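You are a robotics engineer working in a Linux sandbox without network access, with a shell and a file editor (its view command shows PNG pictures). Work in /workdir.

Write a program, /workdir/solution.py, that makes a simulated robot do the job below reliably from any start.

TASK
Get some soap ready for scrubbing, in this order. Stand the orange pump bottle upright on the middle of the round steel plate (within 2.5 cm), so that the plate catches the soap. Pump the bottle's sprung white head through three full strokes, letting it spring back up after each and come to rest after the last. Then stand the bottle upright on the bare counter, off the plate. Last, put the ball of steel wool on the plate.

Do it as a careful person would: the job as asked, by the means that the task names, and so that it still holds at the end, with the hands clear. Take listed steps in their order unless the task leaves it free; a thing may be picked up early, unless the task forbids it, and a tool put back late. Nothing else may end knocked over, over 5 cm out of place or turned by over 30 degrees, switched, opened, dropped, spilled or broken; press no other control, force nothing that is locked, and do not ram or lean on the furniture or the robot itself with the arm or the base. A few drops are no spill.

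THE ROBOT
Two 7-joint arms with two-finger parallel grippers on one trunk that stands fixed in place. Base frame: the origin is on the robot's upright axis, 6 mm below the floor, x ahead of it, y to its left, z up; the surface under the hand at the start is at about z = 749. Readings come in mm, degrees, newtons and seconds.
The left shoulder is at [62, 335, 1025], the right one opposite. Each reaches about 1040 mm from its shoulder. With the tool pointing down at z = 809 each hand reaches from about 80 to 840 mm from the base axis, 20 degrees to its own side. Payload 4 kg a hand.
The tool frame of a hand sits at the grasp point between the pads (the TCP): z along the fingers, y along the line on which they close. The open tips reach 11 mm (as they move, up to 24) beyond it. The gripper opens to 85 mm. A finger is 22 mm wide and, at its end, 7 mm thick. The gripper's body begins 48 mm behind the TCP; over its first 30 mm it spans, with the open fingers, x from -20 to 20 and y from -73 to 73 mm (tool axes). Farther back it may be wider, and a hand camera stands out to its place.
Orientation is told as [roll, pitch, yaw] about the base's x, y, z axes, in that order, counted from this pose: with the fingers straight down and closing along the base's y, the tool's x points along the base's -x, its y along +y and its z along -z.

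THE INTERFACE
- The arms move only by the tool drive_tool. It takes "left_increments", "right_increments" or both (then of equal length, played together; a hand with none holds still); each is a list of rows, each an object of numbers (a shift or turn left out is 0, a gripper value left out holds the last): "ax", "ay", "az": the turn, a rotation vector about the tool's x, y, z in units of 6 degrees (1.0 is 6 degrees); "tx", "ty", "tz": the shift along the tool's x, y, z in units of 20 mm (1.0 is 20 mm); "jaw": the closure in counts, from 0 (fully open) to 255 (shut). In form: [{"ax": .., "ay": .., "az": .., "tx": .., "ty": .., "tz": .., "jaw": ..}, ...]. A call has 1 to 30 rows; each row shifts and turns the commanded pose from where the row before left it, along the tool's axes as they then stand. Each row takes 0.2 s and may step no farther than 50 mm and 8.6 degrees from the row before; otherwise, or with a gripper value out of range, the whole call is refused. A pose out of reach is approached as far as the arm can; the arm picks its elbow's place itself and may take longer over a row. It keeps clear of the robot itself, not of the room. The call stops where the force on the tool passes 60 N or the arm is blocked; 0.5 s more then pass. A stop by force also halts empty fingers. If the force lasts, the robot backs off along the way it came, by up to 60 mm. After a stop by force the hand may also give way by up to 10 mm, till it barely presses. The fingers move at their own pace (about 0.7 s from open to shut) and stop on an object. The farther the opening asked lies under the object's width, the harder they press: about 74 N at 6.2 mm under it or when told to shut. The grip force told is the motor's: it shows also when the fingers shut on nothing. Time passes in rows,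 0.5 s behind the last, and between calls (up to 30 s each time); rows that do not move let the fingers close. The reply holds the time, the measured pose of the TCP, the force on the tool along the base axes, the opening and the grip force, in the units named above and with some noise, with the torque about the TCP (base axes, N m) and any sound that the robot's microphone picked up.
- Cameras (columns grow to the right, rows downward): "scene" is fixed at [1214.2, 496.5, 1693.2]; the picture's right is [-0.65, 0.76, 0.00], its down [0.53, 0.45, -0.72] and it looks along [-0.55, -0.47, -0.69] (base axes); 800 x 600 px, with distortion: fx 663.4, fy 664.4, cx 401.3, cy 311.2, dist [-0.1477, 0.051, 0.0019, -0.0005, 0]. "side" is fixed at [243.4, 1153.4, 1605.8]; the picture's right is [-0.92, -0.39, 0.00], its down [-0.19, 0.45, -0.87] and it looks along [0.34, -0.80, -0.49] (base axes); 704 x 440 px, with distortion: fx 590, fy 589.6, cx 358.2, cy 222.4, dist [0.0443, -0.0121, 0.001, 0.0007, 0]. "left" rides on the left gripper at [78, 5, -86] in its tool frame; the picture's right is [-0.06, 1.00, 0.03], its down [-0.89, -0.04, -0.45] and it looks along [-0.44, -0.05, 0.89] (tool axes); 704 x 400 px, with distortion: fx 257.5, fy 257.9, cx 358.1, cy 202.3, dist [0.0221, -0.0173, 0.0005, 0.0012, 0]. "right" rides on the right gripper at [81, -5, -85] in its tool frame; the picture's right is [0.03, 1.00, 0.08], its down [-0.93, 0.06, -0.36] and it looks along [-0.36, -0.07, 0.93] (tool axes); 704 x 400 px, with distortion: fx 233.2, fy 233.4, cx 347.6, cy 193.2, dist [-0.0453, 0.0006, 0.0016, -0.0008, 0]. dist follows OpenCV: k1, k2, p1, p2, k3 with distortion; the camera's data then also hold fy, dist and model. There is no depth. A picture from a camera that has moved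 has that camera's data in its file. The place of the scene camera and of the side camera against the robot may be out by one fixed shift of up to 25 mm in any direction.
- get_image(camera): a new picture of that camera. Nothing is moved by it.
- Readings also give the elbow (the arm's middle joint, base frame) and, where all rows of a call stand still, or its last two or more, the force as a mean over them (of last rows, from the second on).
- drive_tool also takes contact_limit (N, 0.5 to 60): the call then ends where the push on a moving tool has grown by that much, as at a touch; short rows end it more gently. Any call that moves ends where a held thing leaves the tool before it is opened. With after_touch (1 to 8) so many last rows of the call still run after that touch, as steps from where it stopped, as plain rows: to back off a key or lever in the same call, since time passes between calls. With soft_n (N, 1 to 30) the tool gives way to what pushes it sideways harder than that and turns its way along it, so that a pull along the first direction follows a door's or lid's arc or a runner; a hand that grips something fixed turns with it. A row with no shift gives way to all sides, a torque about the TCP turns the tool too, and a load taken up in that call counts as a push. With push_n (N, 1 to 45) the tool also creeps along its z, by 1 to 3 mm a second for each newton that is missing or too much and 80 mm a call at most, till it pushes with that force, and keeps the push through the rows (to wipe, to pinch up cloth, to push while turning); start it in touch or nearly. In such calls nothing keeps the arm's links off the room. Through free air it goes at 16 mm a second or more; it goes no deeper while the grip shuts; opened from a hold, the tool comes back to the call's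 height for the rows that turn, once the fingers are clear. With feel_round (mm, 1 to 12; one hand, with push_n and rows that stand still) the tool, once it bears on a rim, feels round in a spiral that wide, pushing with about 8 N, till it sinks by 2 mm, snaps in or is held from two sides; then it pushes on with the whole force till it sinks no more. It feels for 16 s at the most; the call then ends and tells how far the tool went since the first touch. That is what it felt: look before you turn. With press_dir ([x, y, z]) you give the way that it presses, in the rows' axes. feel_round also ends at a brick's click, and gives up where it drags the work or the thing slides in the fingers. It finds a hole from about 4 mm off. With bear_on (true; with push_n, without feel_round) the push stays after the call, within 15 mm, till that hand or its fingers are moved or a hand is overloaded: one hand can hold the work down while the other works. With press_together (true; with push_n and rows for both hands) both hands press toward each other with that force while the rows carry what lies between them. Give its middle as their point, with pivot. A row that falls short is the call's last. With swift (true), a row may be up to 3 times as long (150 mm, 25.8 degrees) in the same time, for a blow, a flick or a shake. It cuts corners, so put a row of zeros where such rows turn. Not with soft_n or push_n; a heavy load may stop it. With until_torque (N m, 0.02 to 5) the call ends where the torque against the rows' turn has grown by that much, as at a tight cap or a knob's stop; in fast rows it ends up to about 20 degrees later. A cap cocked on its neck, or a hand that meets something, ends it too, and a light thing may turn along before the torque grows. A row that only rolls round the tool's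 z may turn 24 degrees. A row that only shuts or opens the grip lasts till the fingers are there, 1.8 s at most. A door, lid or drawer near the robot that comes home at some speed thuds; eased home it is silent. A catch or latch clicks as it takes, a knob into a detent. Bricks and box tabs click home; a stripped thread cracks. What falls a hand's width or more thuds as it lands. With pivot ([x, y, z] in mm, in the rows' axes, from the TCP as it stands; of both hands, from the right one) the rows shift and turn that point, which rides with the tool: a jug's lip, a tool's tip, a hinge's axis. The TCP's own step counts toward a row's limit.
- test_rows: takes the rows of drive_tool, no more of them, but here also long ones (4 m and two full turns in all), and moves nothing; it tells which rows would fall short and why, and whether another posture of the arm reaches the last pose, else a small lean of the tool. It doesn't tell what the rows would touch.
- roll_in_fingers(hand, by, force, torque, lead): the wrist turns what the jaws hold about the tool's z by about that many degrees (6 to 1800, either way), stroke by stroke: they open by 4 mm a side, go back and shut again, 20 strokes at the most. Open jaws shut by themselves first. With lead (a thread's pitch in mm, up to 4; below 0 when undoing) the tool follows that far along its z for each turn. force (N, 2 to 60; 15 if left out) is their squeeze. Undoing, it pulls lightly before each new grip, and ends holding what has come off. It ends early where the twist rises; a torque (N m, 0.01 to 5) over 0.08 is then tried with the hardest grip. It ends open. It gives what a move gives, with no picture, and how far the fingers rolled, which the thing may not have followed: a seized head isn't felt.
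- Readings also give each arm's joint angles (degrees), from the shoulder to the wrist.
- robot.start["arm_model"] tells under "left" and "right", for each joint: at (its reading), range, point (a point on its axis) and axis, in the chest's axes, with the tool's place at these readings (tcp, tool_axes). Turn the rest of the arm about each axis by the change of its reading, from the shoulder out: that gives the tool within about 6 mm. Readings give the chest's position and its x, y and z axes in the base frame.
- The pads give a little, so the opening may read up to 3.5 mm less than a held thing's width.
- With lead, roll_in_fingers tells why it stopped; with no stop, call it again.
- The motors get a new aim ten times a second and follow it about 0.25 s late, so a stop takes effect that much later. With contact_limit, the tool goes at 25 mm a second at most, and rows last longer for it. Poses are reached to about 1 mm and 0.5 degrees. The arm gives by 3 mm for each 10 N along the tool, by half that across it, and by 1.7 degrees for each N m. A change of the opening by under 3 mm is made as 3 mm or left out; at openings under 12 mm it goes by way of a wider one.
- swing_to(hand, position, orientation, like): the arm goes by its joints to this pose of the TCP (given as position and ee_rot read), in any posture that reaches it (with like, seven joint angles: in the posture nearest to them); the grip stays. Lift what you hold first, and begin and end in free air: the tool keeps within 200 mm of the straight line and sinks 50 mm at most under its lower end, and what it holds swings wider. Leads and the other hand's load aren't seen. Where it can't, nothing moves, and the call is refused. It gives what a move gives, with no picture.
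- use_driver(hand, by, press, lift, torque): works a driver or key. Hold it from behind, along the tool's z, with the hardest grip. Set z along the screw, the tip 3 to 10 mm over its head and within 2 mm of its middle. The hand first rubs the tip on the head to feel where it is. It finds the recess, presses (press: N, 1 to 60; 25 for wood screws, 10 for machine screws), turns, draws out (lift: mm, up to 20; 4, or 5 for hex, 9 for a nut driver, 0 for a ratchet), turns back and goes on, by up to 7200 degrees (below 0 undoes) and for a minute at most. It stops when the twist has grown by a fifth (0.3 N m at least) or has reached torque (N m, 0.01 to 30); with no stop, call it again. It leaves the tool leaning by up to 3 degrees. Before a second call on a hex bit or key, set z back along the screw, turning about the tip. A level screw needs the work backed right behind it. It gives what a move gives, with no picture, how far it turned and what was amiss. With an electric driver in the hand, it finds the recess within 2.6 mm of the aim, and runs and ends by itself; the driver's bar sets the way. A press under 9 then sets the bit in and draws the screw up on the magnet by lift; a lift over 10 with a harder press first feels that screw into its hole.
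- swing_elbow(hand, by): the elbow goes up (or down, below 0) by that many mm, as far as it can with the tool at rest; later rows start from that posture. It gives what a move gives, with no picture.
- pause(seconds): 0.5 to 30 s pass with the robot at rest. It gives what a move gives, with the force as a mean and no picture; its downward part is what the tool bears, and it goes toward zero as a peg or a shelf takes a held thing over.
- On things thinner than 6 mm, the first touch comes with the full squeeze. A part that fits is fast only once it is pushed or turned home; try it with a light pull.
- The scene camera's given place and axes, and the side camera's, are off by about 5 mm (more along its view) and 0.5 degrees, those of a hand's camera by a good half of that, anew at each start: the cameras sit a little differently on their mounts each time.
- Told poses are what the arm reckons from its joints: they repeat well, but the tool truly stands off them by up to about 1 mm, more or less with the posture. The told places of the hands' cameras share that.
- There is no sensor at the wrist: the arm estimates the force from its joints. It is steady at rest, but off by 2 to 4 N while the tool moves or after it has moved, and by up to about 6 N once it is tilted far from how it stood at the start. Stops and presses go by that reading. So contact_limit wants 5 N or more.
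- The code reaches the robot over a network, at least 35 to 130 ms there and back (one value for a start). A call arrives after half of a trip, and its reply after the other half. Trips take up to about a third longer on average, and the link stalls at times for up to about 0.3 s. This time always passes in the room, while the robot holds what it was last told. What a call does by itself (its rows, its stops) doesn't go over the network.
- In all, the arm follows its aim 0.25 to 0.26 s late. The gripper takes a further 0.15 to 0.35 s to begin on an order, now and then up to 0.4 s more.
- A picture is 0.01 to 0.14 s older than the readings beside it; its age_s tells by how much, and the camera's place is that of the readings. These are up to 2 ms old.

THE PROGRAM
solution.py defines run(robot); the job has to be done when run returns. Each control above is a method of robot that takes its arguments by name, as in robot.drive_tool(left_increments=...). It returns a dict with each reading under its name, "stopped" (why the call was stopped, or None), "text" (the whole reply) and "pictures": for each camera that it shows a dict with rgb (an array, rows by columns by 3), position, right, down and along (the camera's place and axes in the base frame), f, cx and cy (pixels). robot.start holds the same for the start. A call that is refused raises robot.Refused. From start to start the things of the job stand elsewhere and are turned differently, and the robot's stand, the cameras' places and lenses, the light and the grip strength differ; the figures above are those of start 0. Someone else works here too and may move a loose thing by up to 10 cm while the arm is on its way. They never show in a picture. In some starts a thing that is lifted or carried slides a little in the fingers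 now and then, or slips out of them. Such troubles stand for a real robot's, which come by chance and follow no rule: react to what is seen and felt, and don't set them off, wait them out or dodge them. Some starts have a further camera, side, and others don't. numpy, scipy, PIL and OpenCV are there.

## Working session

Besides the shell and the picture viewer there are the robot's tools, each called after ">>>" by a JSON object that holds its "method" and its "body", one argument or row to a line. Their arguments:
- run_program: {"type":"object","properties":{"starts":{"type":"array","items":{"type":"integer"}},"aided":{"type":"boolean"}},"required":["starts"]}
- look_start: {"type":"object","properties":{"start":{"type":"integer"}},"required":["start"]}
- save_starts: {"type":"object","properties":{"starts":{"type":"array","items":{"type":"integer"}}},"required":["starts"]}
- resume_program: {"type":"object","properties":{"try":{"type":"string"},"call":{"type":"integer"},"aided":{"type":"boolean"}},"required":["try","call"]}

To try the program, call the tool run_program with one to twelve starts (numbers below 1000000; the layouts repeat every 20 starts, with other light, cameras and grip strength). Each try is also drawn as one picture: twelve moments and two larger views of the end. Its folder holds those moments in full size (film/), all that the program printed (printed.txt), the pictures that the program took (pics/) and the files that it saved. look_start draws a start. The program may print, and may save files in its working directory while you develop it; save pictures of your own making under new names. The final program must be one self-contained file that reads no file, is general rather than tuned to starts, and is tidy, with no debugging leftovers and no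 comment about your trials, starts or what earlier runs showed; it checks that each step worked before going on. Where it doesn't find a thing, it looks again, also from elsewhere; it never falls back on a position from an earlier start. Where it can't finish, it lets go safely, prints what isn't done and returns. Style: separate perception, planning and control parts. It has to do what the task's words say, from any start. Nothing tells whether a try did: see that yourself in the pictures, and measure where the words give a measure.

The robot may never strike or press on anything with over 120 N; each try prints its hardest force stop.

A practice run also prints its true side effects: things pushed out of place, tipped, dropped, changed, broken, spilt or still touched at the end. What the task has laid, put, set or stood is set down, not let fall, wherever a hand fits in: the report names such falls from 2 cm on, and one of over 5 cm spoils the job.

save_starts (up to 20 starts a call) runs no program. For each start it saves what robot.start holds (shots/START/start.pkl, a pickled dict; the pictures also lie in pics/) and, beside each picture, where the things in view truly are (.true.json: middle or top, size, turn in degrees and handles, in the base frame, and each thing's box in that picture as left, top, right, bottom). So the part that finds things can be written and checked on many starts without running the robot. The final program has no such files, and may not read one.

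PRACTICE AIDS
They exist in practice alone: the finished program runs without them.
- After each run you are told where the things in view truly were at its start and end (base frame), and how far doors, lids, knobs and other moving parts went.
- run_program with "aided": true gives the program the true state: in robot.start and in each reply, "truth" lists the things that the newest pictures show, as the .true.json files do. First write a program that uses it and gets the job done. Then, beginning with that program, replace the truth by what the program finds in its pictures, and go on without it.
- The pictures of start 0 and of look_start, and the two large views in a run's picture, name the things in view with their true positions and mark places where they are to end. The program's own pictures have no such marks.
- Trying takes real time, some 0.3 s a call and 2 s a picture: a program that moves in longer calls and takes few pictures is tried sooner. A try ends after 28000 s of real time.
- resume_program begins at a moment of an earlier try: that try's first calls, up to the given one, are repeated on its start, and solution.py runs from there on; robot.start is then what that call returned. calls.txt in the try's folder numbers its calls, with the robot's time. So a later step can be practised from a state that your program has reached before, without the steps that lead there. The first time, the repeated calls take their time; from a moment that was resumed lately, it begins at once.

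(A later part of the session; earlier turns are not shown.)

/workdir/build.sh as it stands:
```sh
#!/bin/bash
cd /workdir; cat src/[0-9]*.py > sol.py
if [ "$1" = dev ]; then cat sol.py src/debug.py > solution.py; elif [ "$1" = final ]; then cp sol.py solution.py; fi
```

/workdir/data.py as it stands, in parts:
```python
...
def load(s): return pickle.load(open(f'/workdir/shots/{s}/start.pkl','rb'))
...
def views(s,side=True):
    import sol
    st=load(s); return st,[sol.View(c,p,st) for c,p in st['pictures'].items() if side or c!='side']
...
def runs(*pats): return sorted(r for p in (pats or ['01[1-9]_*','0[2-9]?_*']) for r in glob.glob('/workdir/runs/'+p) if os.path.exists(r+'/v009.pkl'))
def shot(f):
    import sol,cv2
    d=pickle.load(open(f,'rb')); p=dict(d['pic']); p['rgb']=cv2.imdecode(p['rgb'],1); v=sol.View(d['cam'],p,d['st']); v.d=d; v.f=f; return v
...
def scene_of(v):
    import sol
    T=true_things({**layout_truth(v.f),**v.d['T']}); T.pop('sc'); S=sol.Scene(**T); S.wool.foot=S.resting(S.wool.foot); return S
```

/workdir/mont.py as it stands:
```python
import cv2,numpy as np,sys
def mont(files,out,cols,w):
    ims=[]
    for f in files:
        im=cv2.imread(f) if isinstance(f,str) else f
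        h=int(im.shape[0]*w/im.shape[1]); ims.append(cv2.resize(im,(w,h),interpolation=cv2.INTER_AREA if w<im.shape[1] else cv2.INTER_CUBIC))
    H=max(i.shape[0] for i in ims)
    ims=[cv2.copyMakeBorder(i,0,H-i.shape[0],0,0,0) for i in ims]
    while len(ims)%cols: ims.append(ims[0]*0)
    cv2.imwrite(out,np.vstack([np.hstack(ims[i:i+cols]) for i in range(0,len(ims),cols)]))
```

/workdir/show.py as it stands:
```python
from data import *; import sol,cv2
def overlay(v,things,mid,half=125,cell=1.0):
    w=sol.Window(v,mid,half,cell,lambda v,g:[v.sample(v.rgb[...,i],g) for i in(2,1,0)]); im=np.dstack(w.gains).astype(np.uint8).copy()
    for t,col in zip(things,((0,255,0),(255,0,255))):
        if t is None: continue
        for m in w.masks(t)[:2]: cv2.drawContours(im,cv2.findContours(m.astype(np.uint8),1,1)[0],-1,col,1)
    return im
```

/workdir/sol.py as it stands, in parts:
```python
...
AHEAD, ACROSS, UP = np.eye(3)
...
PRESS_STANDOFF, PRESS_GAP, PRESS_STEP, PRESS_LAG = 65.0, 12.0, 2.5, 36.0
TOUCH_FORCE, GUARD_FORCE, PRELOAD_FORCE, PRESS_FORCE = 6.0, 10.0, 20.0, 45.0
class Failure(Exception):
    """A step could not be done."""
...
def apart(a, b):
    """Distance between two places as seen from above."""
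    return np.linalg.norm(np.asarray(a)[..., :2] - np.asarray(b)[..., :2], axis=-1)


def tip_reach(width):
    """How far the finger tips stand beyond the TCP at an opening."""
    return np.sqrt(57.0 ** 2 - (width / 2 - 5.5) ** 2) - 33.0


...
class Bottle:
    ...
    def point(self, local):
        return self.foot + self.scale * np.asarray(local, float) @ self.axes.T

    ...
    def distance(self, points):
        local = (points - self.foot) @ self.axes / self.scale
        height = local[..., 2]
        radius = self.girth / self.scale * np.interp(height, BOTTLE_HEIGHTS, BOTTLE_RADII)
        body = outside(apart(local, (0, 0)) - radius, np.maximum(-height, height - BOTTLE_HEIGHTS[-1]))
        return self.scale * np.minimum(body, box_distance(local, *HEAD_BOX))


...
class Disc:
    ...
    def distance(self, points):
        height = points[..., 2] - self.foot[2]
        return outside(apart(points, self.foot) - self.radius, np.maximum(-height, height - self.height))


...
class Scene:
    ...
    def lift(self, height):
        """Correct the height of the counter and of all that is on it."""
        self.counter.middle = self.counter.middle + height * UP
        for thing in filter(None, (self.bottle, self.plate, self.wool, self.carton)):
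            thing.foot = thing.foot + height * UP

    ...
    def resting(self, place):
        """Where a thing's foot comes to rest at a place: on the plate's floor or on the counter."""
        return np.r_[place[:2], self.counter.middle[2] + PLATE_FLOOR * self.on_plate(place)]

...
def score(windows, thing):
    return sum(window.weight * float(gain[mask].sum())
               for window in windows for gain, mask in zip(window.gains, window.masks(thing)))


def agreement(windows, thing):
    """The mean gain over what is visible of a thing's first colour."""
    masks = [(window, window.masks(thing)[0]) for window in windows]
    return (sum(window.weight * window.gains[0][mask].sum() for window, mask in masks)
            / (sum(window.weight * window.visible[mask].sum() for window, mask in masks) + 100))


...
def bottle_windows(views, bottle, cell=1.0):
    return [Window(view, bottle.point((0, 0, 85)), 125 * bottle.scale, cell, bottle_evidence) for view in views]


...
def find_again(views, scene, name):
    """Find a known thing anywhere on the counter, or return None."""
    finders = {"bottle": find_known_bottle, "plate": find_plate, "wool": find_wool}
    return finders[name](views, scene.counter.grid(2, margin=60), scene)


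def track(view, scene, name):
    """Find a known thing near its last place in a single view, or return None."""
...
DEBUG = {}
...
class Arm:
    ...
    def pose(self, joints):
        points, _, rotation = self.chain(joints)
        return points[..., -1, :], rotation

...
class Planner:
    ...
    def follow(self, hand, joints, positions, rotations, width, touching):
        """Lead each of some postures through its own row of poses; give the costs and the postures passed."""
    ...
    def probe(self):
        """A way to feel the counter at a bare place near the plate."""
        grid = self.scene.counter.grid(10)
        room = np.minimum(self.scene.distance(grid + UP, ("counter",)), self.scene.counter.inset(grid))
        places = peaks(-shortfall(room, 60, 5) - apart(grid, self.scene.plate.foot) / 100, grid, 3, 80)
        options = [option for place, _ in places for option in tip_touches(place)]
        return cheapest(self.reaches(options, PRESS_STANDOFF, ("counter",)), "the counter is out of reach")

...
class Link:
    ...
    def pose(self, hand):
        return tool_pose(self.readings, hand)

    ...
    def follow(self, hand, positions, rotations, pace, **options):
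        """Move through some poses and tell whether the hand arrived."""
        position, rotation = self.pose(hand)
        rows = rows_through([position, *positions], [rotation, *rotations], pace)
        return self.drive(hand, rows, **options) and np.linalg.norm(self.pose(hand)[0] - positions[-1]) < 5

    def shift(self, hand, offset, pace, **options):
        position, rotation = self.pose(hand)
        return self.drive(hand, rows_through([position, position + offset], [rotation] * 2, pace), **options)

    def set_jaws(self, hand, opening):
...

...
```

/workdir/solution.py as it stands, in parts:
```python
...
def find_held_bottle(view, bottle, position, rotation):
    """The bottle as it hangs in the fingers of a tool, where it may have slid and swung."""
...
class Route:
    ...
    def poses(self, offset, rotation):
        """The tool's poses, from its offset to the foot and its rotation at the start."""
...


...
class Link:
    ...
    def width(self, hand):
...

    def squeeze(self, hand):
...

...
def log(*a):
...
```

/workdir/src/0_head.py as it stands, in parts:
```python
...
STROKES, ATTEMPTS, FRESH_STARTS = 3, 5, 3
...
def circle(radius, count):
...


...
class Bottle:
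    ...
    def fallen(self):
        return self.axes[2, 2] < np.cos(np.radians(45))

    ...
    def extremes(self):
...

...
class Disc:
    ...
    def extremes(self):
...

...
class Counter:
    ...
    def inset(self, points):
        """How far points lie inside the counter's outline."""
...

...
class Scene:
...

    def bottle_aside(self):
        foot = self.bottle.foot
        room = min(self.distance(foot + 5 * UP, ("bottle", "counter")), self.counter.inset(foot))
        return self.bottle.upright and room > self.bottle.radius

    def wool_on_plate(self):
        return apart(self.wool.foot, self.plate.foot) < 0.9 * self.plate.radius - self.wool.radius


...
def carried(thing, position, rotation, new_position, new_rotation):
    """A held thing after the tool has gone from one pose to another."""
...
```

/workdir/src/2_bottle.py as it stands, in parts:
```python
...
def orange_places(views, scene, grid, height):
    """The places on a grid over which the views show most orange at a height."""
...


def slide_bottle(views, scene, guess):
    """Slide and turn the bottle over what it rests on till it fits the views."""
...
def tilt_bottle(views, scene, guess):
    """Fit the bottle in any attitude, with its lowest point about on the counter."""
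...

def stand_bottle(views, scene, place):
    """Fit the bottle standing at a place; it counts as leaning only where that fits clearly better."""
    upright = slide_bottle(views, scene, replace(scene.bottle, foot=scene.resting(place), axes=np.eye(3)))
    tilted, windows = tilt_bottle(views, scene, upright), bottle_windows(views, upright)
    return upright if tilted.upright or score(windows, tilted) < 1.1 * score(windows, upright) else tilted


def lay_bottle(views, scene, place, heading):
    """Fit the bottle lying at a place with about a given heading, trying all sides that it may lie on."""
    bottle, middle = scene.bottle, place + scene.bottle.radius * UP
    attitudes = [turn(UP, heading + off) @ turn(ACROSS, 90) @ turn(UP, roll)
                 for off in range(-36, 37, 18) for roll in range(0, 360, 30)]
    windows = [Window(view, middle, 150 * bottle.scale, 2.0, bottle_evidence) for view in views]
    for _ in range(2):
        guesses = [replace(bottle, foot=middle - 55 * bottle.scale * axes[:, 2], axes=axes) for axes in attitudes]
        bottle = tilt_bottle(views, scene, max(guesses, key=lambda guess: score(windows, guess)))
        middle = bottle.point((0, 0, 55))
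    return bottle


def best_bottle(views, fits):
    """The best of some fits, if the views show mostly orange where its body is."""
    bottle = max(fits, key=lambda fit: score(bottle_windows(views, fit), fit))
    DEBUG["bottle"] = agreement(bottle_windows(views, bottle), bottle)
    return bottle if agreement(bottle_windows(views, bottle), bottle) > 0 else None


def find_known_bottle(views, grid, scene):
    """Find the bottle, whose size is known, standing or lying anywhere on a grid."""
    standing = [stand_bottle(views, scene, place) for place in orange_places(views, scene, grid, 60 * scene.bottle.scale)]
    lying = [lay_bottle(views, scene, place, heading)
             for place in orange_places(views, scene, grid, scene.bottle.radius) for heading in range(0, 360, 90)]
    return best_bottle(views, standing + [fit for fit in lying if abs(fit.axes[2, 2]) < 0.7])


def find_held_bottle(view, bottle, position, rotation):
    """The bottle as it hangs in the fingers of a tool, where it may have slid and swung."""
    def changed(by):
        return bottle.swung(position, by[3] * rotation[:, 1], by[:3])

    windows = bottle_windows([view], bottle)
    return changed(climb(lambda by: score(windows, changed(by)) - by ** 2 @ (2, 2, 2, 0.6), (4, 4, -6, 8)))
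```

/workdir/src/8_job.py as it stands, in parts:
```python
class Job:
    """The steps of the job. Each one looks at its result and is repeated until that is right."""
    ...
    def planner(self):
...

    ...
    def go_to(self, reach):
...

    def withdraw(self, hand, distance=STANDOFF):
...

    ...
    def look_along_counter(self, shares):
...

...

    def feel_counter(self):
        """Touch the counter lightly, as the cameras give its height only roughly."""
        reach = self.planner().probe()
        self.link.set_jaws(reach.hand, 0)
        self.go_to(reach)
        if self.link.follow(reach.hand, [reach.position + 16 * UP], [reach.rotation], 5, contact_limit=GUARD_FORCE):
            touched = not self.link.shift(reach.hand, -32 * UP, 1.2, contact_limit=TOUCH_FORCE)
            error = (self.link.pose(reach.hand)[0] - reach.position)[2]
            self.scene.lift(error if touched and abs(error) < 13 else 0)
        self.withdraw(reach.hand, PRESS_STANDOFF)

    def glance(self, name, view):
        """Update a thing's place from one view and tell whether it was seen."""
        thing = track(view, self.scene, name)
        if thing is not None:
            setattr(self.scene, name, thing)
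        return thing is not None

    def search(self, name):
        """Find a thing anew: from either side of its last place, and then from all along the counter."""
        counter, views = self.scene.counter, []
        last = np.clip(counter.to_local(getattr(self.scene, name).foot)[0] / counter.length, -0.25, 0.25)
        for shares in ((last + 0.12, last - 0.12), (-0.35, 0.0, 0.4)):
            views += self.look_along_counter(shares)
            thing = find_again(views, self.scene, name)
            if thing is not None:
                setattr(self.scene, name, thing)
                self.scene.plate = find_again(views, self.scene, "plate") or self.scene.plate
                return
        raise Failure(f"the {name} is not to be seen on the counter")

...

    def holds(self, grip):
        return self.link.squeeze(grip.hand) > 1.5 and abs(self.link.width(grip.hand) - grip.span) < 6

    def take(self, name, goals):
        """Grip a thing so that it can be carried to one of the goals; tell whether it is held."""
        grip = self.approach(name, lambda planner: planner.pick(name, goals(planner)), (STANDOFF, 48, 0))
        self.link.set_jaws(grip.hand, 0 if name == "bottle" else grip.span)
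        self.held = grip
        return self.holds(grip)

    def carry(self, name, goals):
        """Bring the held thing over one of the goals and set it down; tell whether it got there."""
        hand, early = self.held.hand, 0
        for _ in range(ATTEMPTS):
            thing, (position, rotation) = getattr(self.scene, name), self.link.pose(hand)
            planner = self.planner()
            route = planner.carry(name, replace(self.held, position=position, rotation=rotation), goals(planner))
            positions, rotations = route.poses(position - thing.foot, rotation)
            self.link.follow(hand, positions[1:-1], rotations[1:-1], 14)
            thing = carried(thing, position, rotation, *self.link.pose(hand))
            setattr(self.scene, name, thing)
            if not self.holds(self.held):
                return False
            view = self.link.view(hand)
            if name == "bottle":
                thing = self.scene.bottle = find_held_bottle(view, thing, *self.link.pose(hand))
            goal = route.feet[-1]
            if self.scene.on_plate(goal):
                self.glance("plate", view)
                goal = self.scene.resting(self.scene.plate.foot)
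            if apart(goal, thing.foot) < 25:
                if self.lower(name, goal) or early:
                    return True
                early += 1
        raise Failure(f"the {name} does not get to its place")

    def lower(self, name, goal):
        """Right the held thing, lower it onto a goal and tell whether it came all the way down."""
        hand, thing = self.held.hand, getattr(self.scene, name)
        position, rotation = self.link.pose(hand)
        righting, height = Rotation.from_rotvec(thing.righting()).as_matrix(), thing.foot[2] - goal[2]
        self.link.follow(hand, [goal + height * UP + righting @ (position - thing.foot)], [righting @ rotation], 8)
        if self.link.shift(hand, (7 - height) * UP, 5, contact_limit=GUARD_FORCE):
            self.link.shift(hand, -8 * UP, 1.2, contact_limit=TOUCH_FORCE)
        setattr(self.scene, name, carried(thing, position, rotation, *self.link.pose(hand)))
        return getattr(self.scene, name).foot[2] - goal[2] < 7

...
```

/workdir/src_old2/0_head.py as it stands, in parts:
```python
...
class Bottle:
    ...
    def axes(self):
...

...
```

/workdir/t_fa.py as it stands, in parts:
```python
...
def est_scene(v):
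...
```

View /workdir/m1.png

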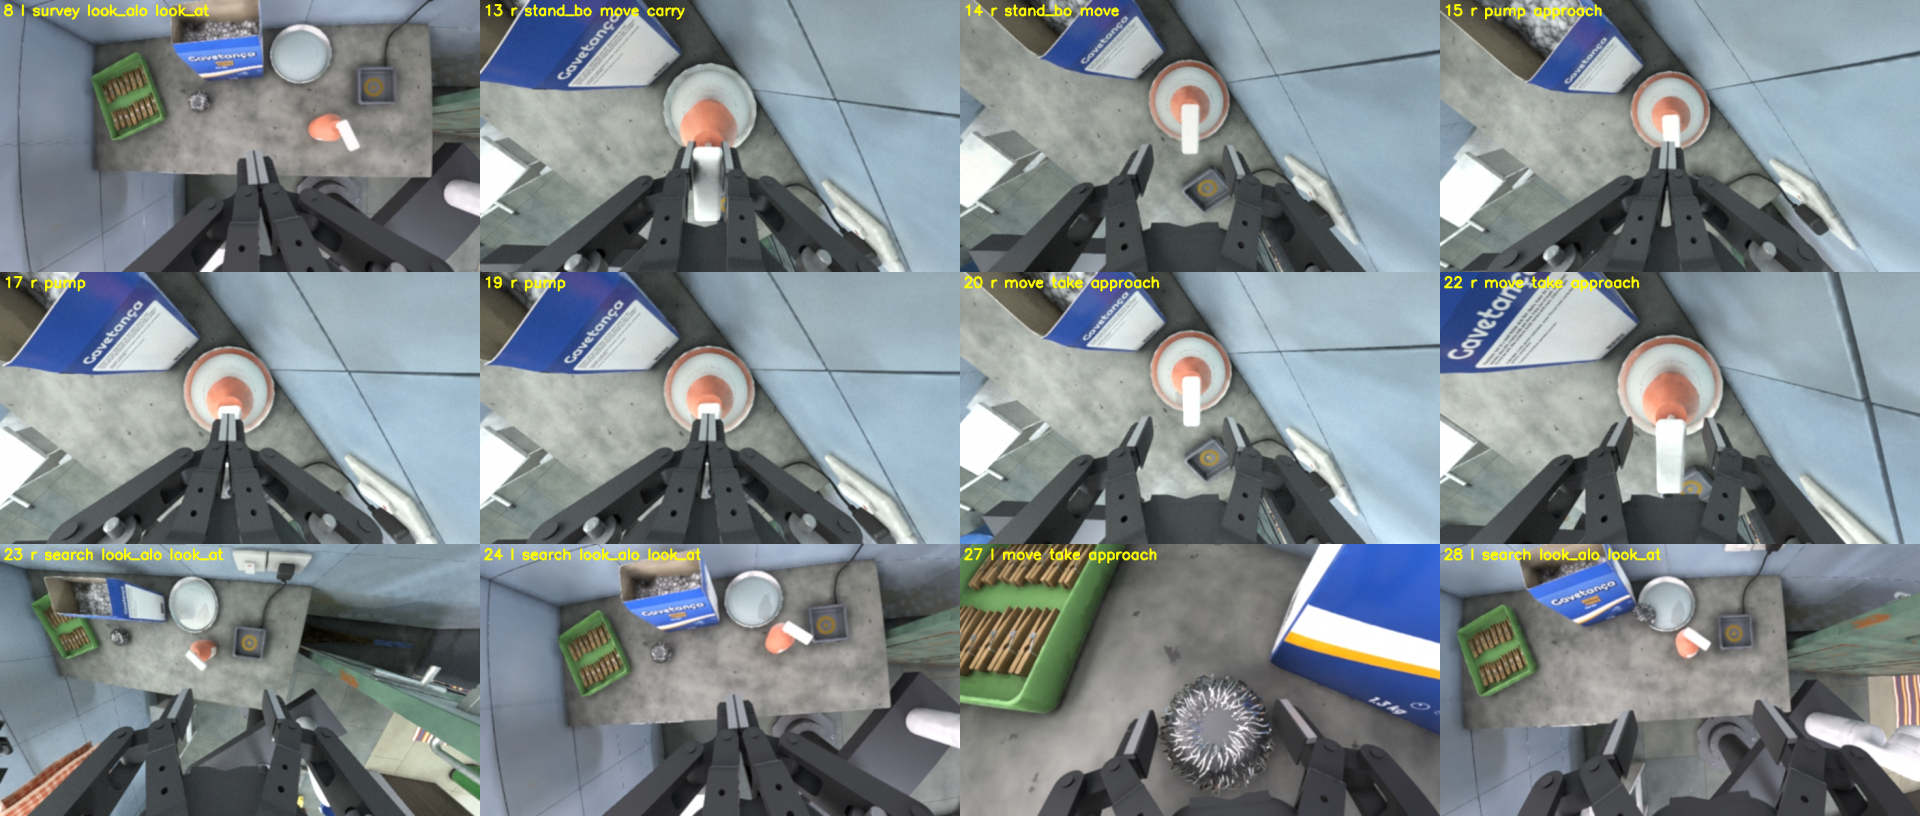

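```bash
cd /workdir && python3 - <<'EOF'
p='src/8_job.py'; s=open(p).read()
old=s[s.index('    def feel_counter'):s.index('    def glance')]
new='''    def review(self, views):
        """Update the places of the job's things from some views and name those that were found."""
        found = []
        for name in ("bottle", "plate", "wool"):
            thing = find_again(views, self.scene, name)
            if thing is not None:
                setattr(self.scene, name, thing)
                found.append(name)
        return found

    def feel_counter(self):
        """Touch the counter lightly, as the cameras give its height only roughly, and see that the place was bare."""
        for _ in range(2):
            reach = self.planner().probe()
            self.link.set_jaws(reach.hand, 0)
            self.go_to(reach)
            near = self.link.follow(reach.hand, [reach.position + 16 * UP], [reach.rotation], 5, contact_limit=GUARD_FORCE)
            touched = near and not self.link.shift(reach.hand, -32 * UP, 1.2, contact_limit=TOUCH_FORCE)
            error = (self.link.pose(reach.hand)[0] - reach.position)[2]
            self.withdraw(reach.hand, PRESS_STANDOFF)
            self.review(self.look_along_counter((0.15, -0.2)))
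            tips = reach.position + tip_reach(0) * reach.rotation[:, 2]
            if touched and abs(error) < 13 and self.scene.distance(tips, ("counter",)) > 10:
                self.scene.lift(error)
                return

'''
s=s.replace(old,new)
old=s[s.index('            thing = find_again(views, self.scene, name)\n            if thing is not None:\n                setattr(self.scene, name, thing)\n                self.scene.plate'):s.index('        raise Failure(f"the {name} is not to be seen on the counter")')]
s=s.replace(old,'''            if name in self.review(views):
                return
''')
s=s.replace('''            goal = route.feet[-1]
            if self.scene.on_plate(goal):
                self.glance("plate", view)
                goal = self.scene.resting(self.scene.plate.foot)
            if apart(goal, thing.foot) < 25:
''','''            goal = self.confirm_goal(route.feet[-1], view)
            if goal is not None and apart(goal, thing.foot) < 25:
''')
s=s.replace('''    def lower(self, name, goal):''','''    def confirm_goal(self, goal, view):
        """A goal as it is after a last look: it follows the plate, and is None if something has come into its way."""
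        scene, on_plate = self.scene, self.scene.on_plate(goal)
        self.glance("plate", view)
        if on_plate:
            return scene.resting(scene.plate.foot)
        self.glance("wool", view)
        return goal if min(thing.distance(goal + 5 * UP) for thing in (scene.plate, scene.wool)) > scene.bottle.radius else None

    def lower(self, name, goal):''')
open(p,'w').write(s)
EOF
./build.sh dev; sed -n '/def carry(self, name, goals)/,/def let_go/p' src/8_job.py
```

```text
    def carry(self, name, goals):
        """Bring the held thing over one of the goals and set it down; tell whether it got there."""
        hand, early = self.held.hand, 0
        for _ in range(ATTEMPTS):
            thing, (position, rotation) = getattr(self.scene, name), self.link.pose(hand)
            planner = self.planner()
            route = planner.carry(name, replace(self.held, position=position, rotation=rotation), goals(planner))
            positions, rotations = route.poses(position - thing.foot, rotation)
            self.link.follow(hand, positions[1:-1], rotations[1:-1], 14)
            thing = carried(thing, position, rotation, *self.link.pose(hand))
            setattr(self.scene, name, thing)
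            if not self.holds(self.held):
                return False
            view = self.link.view(hand)
            if name == "bottle":
                thing = self.scene.bottle = find_held_bottle(view, thing, *self.link.pose(hand))
            goal = self.confirm_goal(route.feet[-1], view)
            if goal is not None and apart(goal, thing.foot) < 25:
                if self.lower(name, goal) or early:
                    return True
                early += 1
        raise Failure(f"the {name} does not get to its place")

    def confirm_goal(self, goal, view):
        """A goal as it is after a last look: it follows the plate, and is None if something has come into its way."""
        scene, on_plate = self.scene, self.scene.on_plate(goal)
        self.glance("plate", view)
        if on_plate:
            return scene.resting(scene.plate.foot)
        self.glance("wool", view)
        return goal if min(thing.distance(goal + 5 * UP) for thing in (scene.plate, scene.wool)) > scene.bottle.radius else None

    def lower(self, name, goal):
        """Right the held thing, lower it onto a goal and tell whether it came all the way down."""
        hand, thing = self.held.hand, getattr(self.scene, name)
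        position, rotation = self.link.pose(hand)
        righting, height = Rotation.from_rotvec(thing.righting()).as_matrix(), thing.foot[2] - goal[2]
        self.link.follow(hand, [goal + height * UP + righting @ (position - thing.foot)], [righting @ rotation], 8)
        if self.link.shift(hand, (7 - height) * UP, 5, contact_limit=GUARD_FORCE):
            self.link.shift(hand, -8 * UP, 1.2, contact_limit=TOUCH_FORCE)
        setattr(self.scene, name, carried(thing, position, rotation, *self.link.pose(hand)))
        return getattr(self.scene, name).foot[2] - goal[2] < 7

    def let_go(self):
```

```bash
cd /workdir && export OMP_NUM_THREADS=1 && cat > t_tmp.py <<'EOF'
from t_fa import *
from multiprocessing import Pool
def f(r):
    o=[]; fs=sorted(glob.glob(r+'/v*.pkl'))
    for fn in fs:
        d=pickle.load(open(fn,'rb'))
        if d['tag'] and d['tag'][-1]=='carry':
            v=shot(fn); S=est_scene(v); T=scene_of(v)
            for n in ('plate','wool') if d['tag'][0]=='stand_bottle_aside' else ('plate',):
                t=sol.track(v,S,n); o.append((d['tag'][0],n,-1 if t is None else round(sol.apart(t.foot,getattr(T,n).foot)),round(100*sol.DEBUG[n][0]),fn[14:]))
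    S=pickle.load(open(r+'/scene.pkl','rb')); V=[shot(x) for x in fs[:10]]; V=[v for v in V if 'look_at' in v.d['tag'] and 'survey' in v.d['tag']][1:]; T=scene_of(V[0])
    for n in ('bottle','plate','wool'):
        t=sol.find_again(V,S,n); o.append(('review',n,-1 if t is None else round(sol.apart(t.foot,getattr(T,n).foot))+(100*(not t.upright) if n=='bottle' else 0),round(100*np.ravel(sol.DEBUG[n])[0]),r[14:]))
    return o
R=sum(Pool(2).map(f,runs('01[4-7]_*')),[])
for k in sorted({r[:2] for r in R}):
    x=[r for r in R if r[:2]==k]; e=np.array([r[2] for r in x]); print(k,len(x),'none',(e<0).sum(),'err',np.sort(e)[-4:],'q',np.sort([r[3] for r in x])[:5],[r[2:] for r in x if r[2]>15])
EOF
python3 t_tmp.py
```

```text
('lay_wool_on_plate', 'plate') 19 none 0 err [7 7 8 8] q [33 36 39 41 43] []
('review', 'bottle') 24 none 0 err [135 136 144 144] q [68 70 71 72 82] [(129, 87, '014_start19'), (135, 68, '015_start7'), (144, 87, '016_start5'), (131, 70, '016_start7'), (136, 72, '017_start14'), (144, 86, '017_start5'), (129, 71, '017_start7')]
('review', 'plate') 24 none 0 err [6 6 6 7] q [65 66 68 68 70] []
('review', 'wool') 24 none 0 err [6 6 6 7] q [68 69 72 74 75] []
('stand_bottle_aside', 'plate') 19 none 5 err [5 5 6 6] q [13 13 13 24 24] []
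('stand_bottle_aside', 'wool') 19 none 15 err [ 0  1  4 11] q [17 17 17 17 17] []
('stand_bottle_on_plate', 'plate') 24 none 1 err [ 6  6  7 10] q [13 33 37 46 49] []
```

```bash
cd /workdir && export OMP_NUM_THREADS=1 && cat > t_x.py <<'EOF'
from t_fa import *; import cv2
from show import overlay
from mont import mont
ims=[]
for r in ('014_start19','015_start7','016_start5','017_start14'):
    r='runs/'+r; S=pickle.load(open(r+'/scene.pkl','rb')); V=[shot(x) for x in sorted(glob.glob(r+'/v*.pkl'))[:10]]; V=[v for v in V if 'look_at' in v.d['tag'] and 'survey' in v.d['tag']][1:]
    b=sol.find_again(V,S,'bottle'); W=sol.bottle_windows(V,S.bottle); print(b.axes[:,2],b.foot-S.bottle.foot,[round(sol.score([w],x)) for x in (S.bottle,b) for w in W])
    ims+=[overlay(v,(S.bottle,b),S.bottle.point((0,0,85)),140) for v in V]
mont(ims,'m1.png',8,230)
EOF
python3 t_x.py
```

```text
[-0.69 -0.71  0.11] [22.26 19.24 30.69] [5687, 0, 5308, 0]
[-0.74 -0.68  0.02] [28.91 24.42 37.49] [5878, 1542, 4604, 1526]
[-0.97 -0.17  0.18] [40.1   9.87 33.46] [5835, 0, 5860, 0]
[-0.28 -0.96  0.04] [10.96 32.58 38.83] [6048, 5920, 4496, 5783]
```

View /workdir/m1.png

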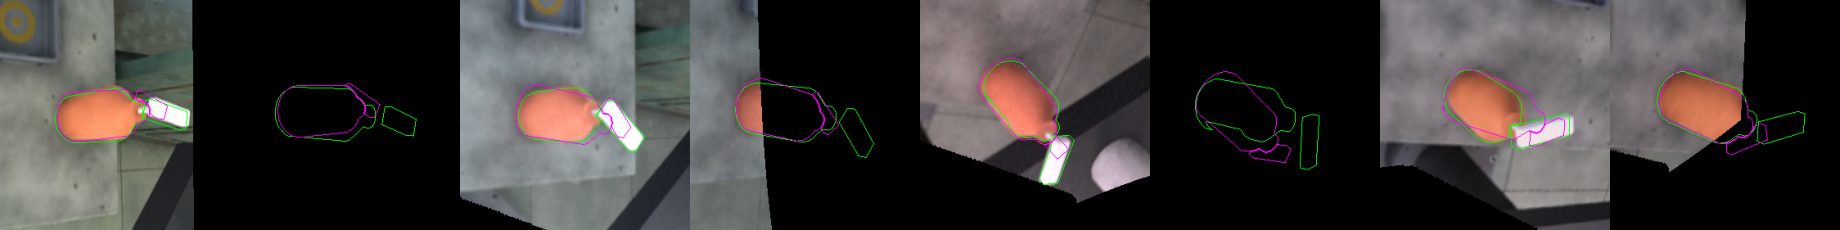

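```bash
cd /workdir && export OMP_NUM_THREADS=1 && python3 - <<'EOF'
p='src/2_bottle.py'; s=open(p).read()
old=s[s.index('def stand_bottle'):s.index('def lay_bottle')]
s=s.replace(old,'')
old=s[s.index('def best_bottle'):s.index('def find_held_bottle')]
new='''def best_bottle(views, fits):
    """The fit that explains most of the views, upright in doubt, if they show mostly orange where its body is."""
    def merit(fit):
        return sum(score([window], fit) / window.zoom ** 2 for window in bottle_windows(views, fit)) * (1 + 0.1 * fit.upright)

    bottle = max(fits, key=merit)
    DEBUG["bottle"] = agreement(bottle_windows(views, bottle), bottle)
    return bottle if agreement(bottle_windows(views, bottle), bottle) > 0 else None


def find_known_bottle(views, grid, scene):
    """Find the bottle, whose size is known, anywhere on a grid: standing, leaning on something or lying."""
    def propped(fit):
        return not fit.upright and scene.distance(fit.extremes(), ("bottle", "counter")).min() < 12

    known = scene.bottle
    standing = [slide_bottle(views, scene, replace(known, foot=scene.resting(place), axes=np.eye(3)))
                for place in orange_places(views, scene, grid, 60 * known.scale)]
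    tilted = [tilt_bottle(views, scene, fit) for fit in standing]
    lying = [lay_bottle(views, scene, place, heading)
             for place in orange_places(views, scene, grid, known.radius) for heading in range(0, 360, 90)]
    return best_bottle(views, [*standing, *filter(propped, tilted), *(fit for fit in lying if fit.fallen)])


'''
s=s.replace(old,new)
open(p,'w').write(s)
p='src/0_head.py'; s=open(p).read()
s=s.replace("return self.axes[2, 2] < np.cos(np.radians(45))","return abs(self.axes[2, 2]) < np.cos(np.radians(45))")
open(p,'w').write(s)
EOF
./build.sh dev; cp t_tmp.py t_rev.py; python3 t_rev.py | grep review; cat > t_srch.py <<'EOF'
# all search view pairs of all runs: find all three things
from t_fa import *
from multiprocessing import Pool
def f(r):
    o=[]; fs=[x for x in sorted(glob.glob(r+'/v*.pkl')) if 'search' in pickle.load(open(x,'rb'))['tag']][:8]
    for a,b in zip(fs[::2],fs[1::2]):
        V=[shot(a),shot(b)]; S=est_scene(V[0]); T=V[1].d['T']; t=T['hand wash bottle']
        B=sol.find_again(V,S,'bottle'); S.bottle=B or S.bottle; P=sol.find_again(V,S,'plate'); S.plate=P or S.plate; W=sol.find_again(V,S,'wool')
        o.append((a[14:-4],t['tilt'],*((round(np.degrees(np.arccos(B.axes[2,2]))),round(sol.apart(B.point((0,0,60)),t['centre']))) if B else (999,999)),round(sol.apart(P.foot,T['steel side plate']['centre'])) if P else -1,round(sol.apart(W.foot,T['steel scourer']['centre'])) if W else -1))
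    return o
R=sum(Pool(2).map(f,runs(*(sys.argv[1:] or ['01[4-9]_*']))),[]); print(len(R),'pairs; tilts',sorted(r[1] for r in R))
for r in R:
    if abs(r[1]-r[2])>5 or max(r[3:])>10 or min(r[3:])<0: print(r)
EOF
python3 t_srch.py
```

```text
('review', 'bottle') 24 none 0 err [7 8 8 8] q [82 84 86 87 87] []
('review', 'plate') 24 none 0 err [6 6 6 7] q [65 66 68 68 70] []
('review', 'wool') 24 none 0 err [6 6 6 7] q [68 69 72 74 75] []/workdir/t_srch.py:9: RuntimeWarning: invalid value encountered in arccos
  o.append((a[14:-4],t['tilt'],*((round(np.degrees(np.arccos(B.axes[2,2]))),round(sol.apart(B.point((0,0,60)),t['centre']))) if B else (999,999)),round(sol.apart(P.foot,T['steel side plate']['centre'])) if P else -1,round(sol.apart(W.foot,T['steel scourer']['centre'])) if W else -1))
/workdir/t_srch.py:9: RuntimeWarning: invalid value encountered in arccos
  o.append((a[14:-4],t['tilt'],*((round(np.degrees(np.arccos(B.axes[2,2]))),round(sol.apart(B.point((0,0,60)),t['centre']))) if B else (999,999)),round(sol.apart(P.foot,T['steel side plate']['centre'])) if P else -1,round(sol.apart(W.foot,T['steel scourer']['centre'])) if W else -1))
multiprocessing.pool.RemoteTraceback: 
"""
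Traceback (most recent call last):
  File "/workdir/t_srch.py", line 9, in f
    o.append((a[14:-4],t['tilt'],*((round(np.degrees(np.arccos(B.axes[2,2]))),round(sol.apart(B.point((0,0,60)),t['centre']))) if B else (999,999)),round(sol.apart(P.foot,T['steel side plate']['centre'])) if P else -1,round(sol.apart(W.foot,T['steel scourer']['centre'])) if W else -1))
                                    ~~~~~^^^^^^^^^^^^^^^^^^^^^^^^^^^^^^^^^^^^
ValueError: cannot convert float NaN to integer
"""

The above exception was the direct cause of the following exception:

Traceback (most recent call last):
  File "/workdir/t_srch.py", line 11, in <module>
    R=sum(Pool(2).map(f,runs(*(sys.argv[1:] or ['01[4-9]_*']))),[]); print(len(R),'pairs; tilts',sorted(r[1] for r in R))
          ~~~~~~~~~~~^^^^^^^^^^^^^^^^^^^^^^^^^^^^^^^^^^^^^^^^^^
ValueError: cannot convert float NaN to integer
```

```bash
cd /workdir && export OMP_NUM_THREADS=1 && sed -i 's/np.arccos(B.axes\[2,2\])/np.arccos(min(1,B.axes[2,2]))/' t_srch.py && python3 t_srch.py
```

```text
49 pairs; tilts [0, 0, 0, 0, 0, 0, 0, 0, 0, 0, 0, 0, 0, 0, 0, 0, 0, 0, 0, 0, 0, 0, 0, 0, 0, 14, 14, 14, 68, 81, 89, 89, 89, 89, 89, 89, 89, 89, 89, 89, 89, 89, 89, 89, 89, 89, 89, 89, 98]
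('017_start5/v038', 68, 43, 214, 2, 1)
```

```bash
cd /workdir && python3 - <<'EOF'
p='src/8_job.py'; s=open(p).read()
old=s[s.index('    def carry(self, name, goals):'):s.index('    def lower(self, name, goal):')]
new='''    def bring(self, name, goals):
        """Bring the held thing over one of some goals and return that goal."""
        hand, thing = self.held.hand, getattr(self.scene, name)
        position, rotation = self.link.pose(hand)
        route = self.planner().carry(name, replace(self.held, position=position, rotation=rotation), goals)
        positions, rotations = route.poses(position - thing.foot, rotation)
        self.link.follow(hand, positions[1:-1], rotations[1:-1], 14)
        setattr(self.scene, name, carried(thing, position, rotation, *self.link.pose(hand)))
        return route.feet[-1]

    def carry(self, name, goals, wary):
        """Set the held thing down at one of the goals and tell whether it got there.

        A last look checks the goal. Where that does not show the plate, a wary hand puts the thing back.
        """
        scene, hand, met_early = self.scene, self.held.hand, False
        origin = scene.resting(getattr(scene, name).foot)
        for _ in range(ATTEMPTS):
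            goal = self.bring(name, goals(self.planner()))
            if not self.holds():
                return False
            view, for_plate = self.link.view(hand), scene.on_plate(goal)
            if name == "bottle":
                scene.bottle = find_held_bottle(view, scene.bottle, *self.link.pose(hand))
            if not self.glance("plate", view) and for_plate and wary:
                self.lower(name, self.bring(name, [(origin, 0.0)]))
                return False
            if for_plate:
                goal = scene.resting(scene.plate.foot)
            else:
                self.glance("wool", view)
            if apart(goal, getattr(scene, name).foot) < 25 and (for_plate or scene.has_room(goal)):
                if self.lower(name, goal) or met_early:
                    return True
                met_early = True
        raise Failure(f"the {name} does not get to its place")

'''
s=s.replace(old,new)
s=s.replace('''    def holds(self, grip):
        return self.link.squeeze(grip.hand) > 1.5 and abs(self.link.width(grip.hand) - grip.span) < 6
''','''    def holds(self):
        grip = self.held
        return self.link.squeeze(grip.hand) > 1.5 and abs(self.link.width(grip.hand) - grip.span) < 6
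''')
s=s.replace("return self.holds(grip)","return self.holds()")
s=s.replace('''        for _ in range(ATTEMPTS):
            placed = self.take(name, goals) and self.carry(name, goals)''','''        for attempt in range(ATTEMPTS):
            placed = self.take(name, goals) and self.carry(name, goals, wary=attempt == 0)''')
open(p,'w').write(s)
p='src/0_head.py'; s=open(p).read()
old=s[s.index('    def bottle_aside(self):'):s.index('    def wool_on_plate')]
new='''    def has_room(self, place):
        """Whether the bottle fits on bare counter at a place."""
        return min(self.distance(place + 5 * UP, ("bottle", "counter")), self.counter.inset(place)) > self.bottle.radius

    def bottle_aside(self):
        return self.bottle.upright and self.has_room(self.bottle.foot)

'''
s=s.replace(old,new)
open(p,'w').write(s)
EOF
cat > hook_stale.py <<'EOF'

# test only: make the program's belief about the plate or wool stale, as if they had been moved unseen
_take = Job.take
def _stale(s, name, goals):
    rng = s.rng = getattr(s, 'rng', None) or np.random.default_rng(int(s.views[0].rgb.sum())); S = s.scene
    s.count = getattr(s, 'count', set()); first = name not in s.count; s.count.add(name)
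    def off(n):
        t = getattr(S, n)
        for _ in range(300):
            p = t.foot + circle(rng.uniform(50, 100), 36)[rng.integers(36)]
            if min(S.distance(p + 5 * UP, (n, 'counter')), S.counter.inset(p)) > t.radius + (5 if n == 'plate' else 30): log('HOOK stale False', n, p - t.foot); setattr(S, n, replace(t, foot=p)); return
    if first and name == 'wool': off('wool')
    r = _take(s, name, goals)
    if first: off('plate')
    return r
Job.take = _stale
EOF
./build.sh dev; cat hook_stale.py >> solution.py; python3 -c "import solution"
```

```text
(no output)
```

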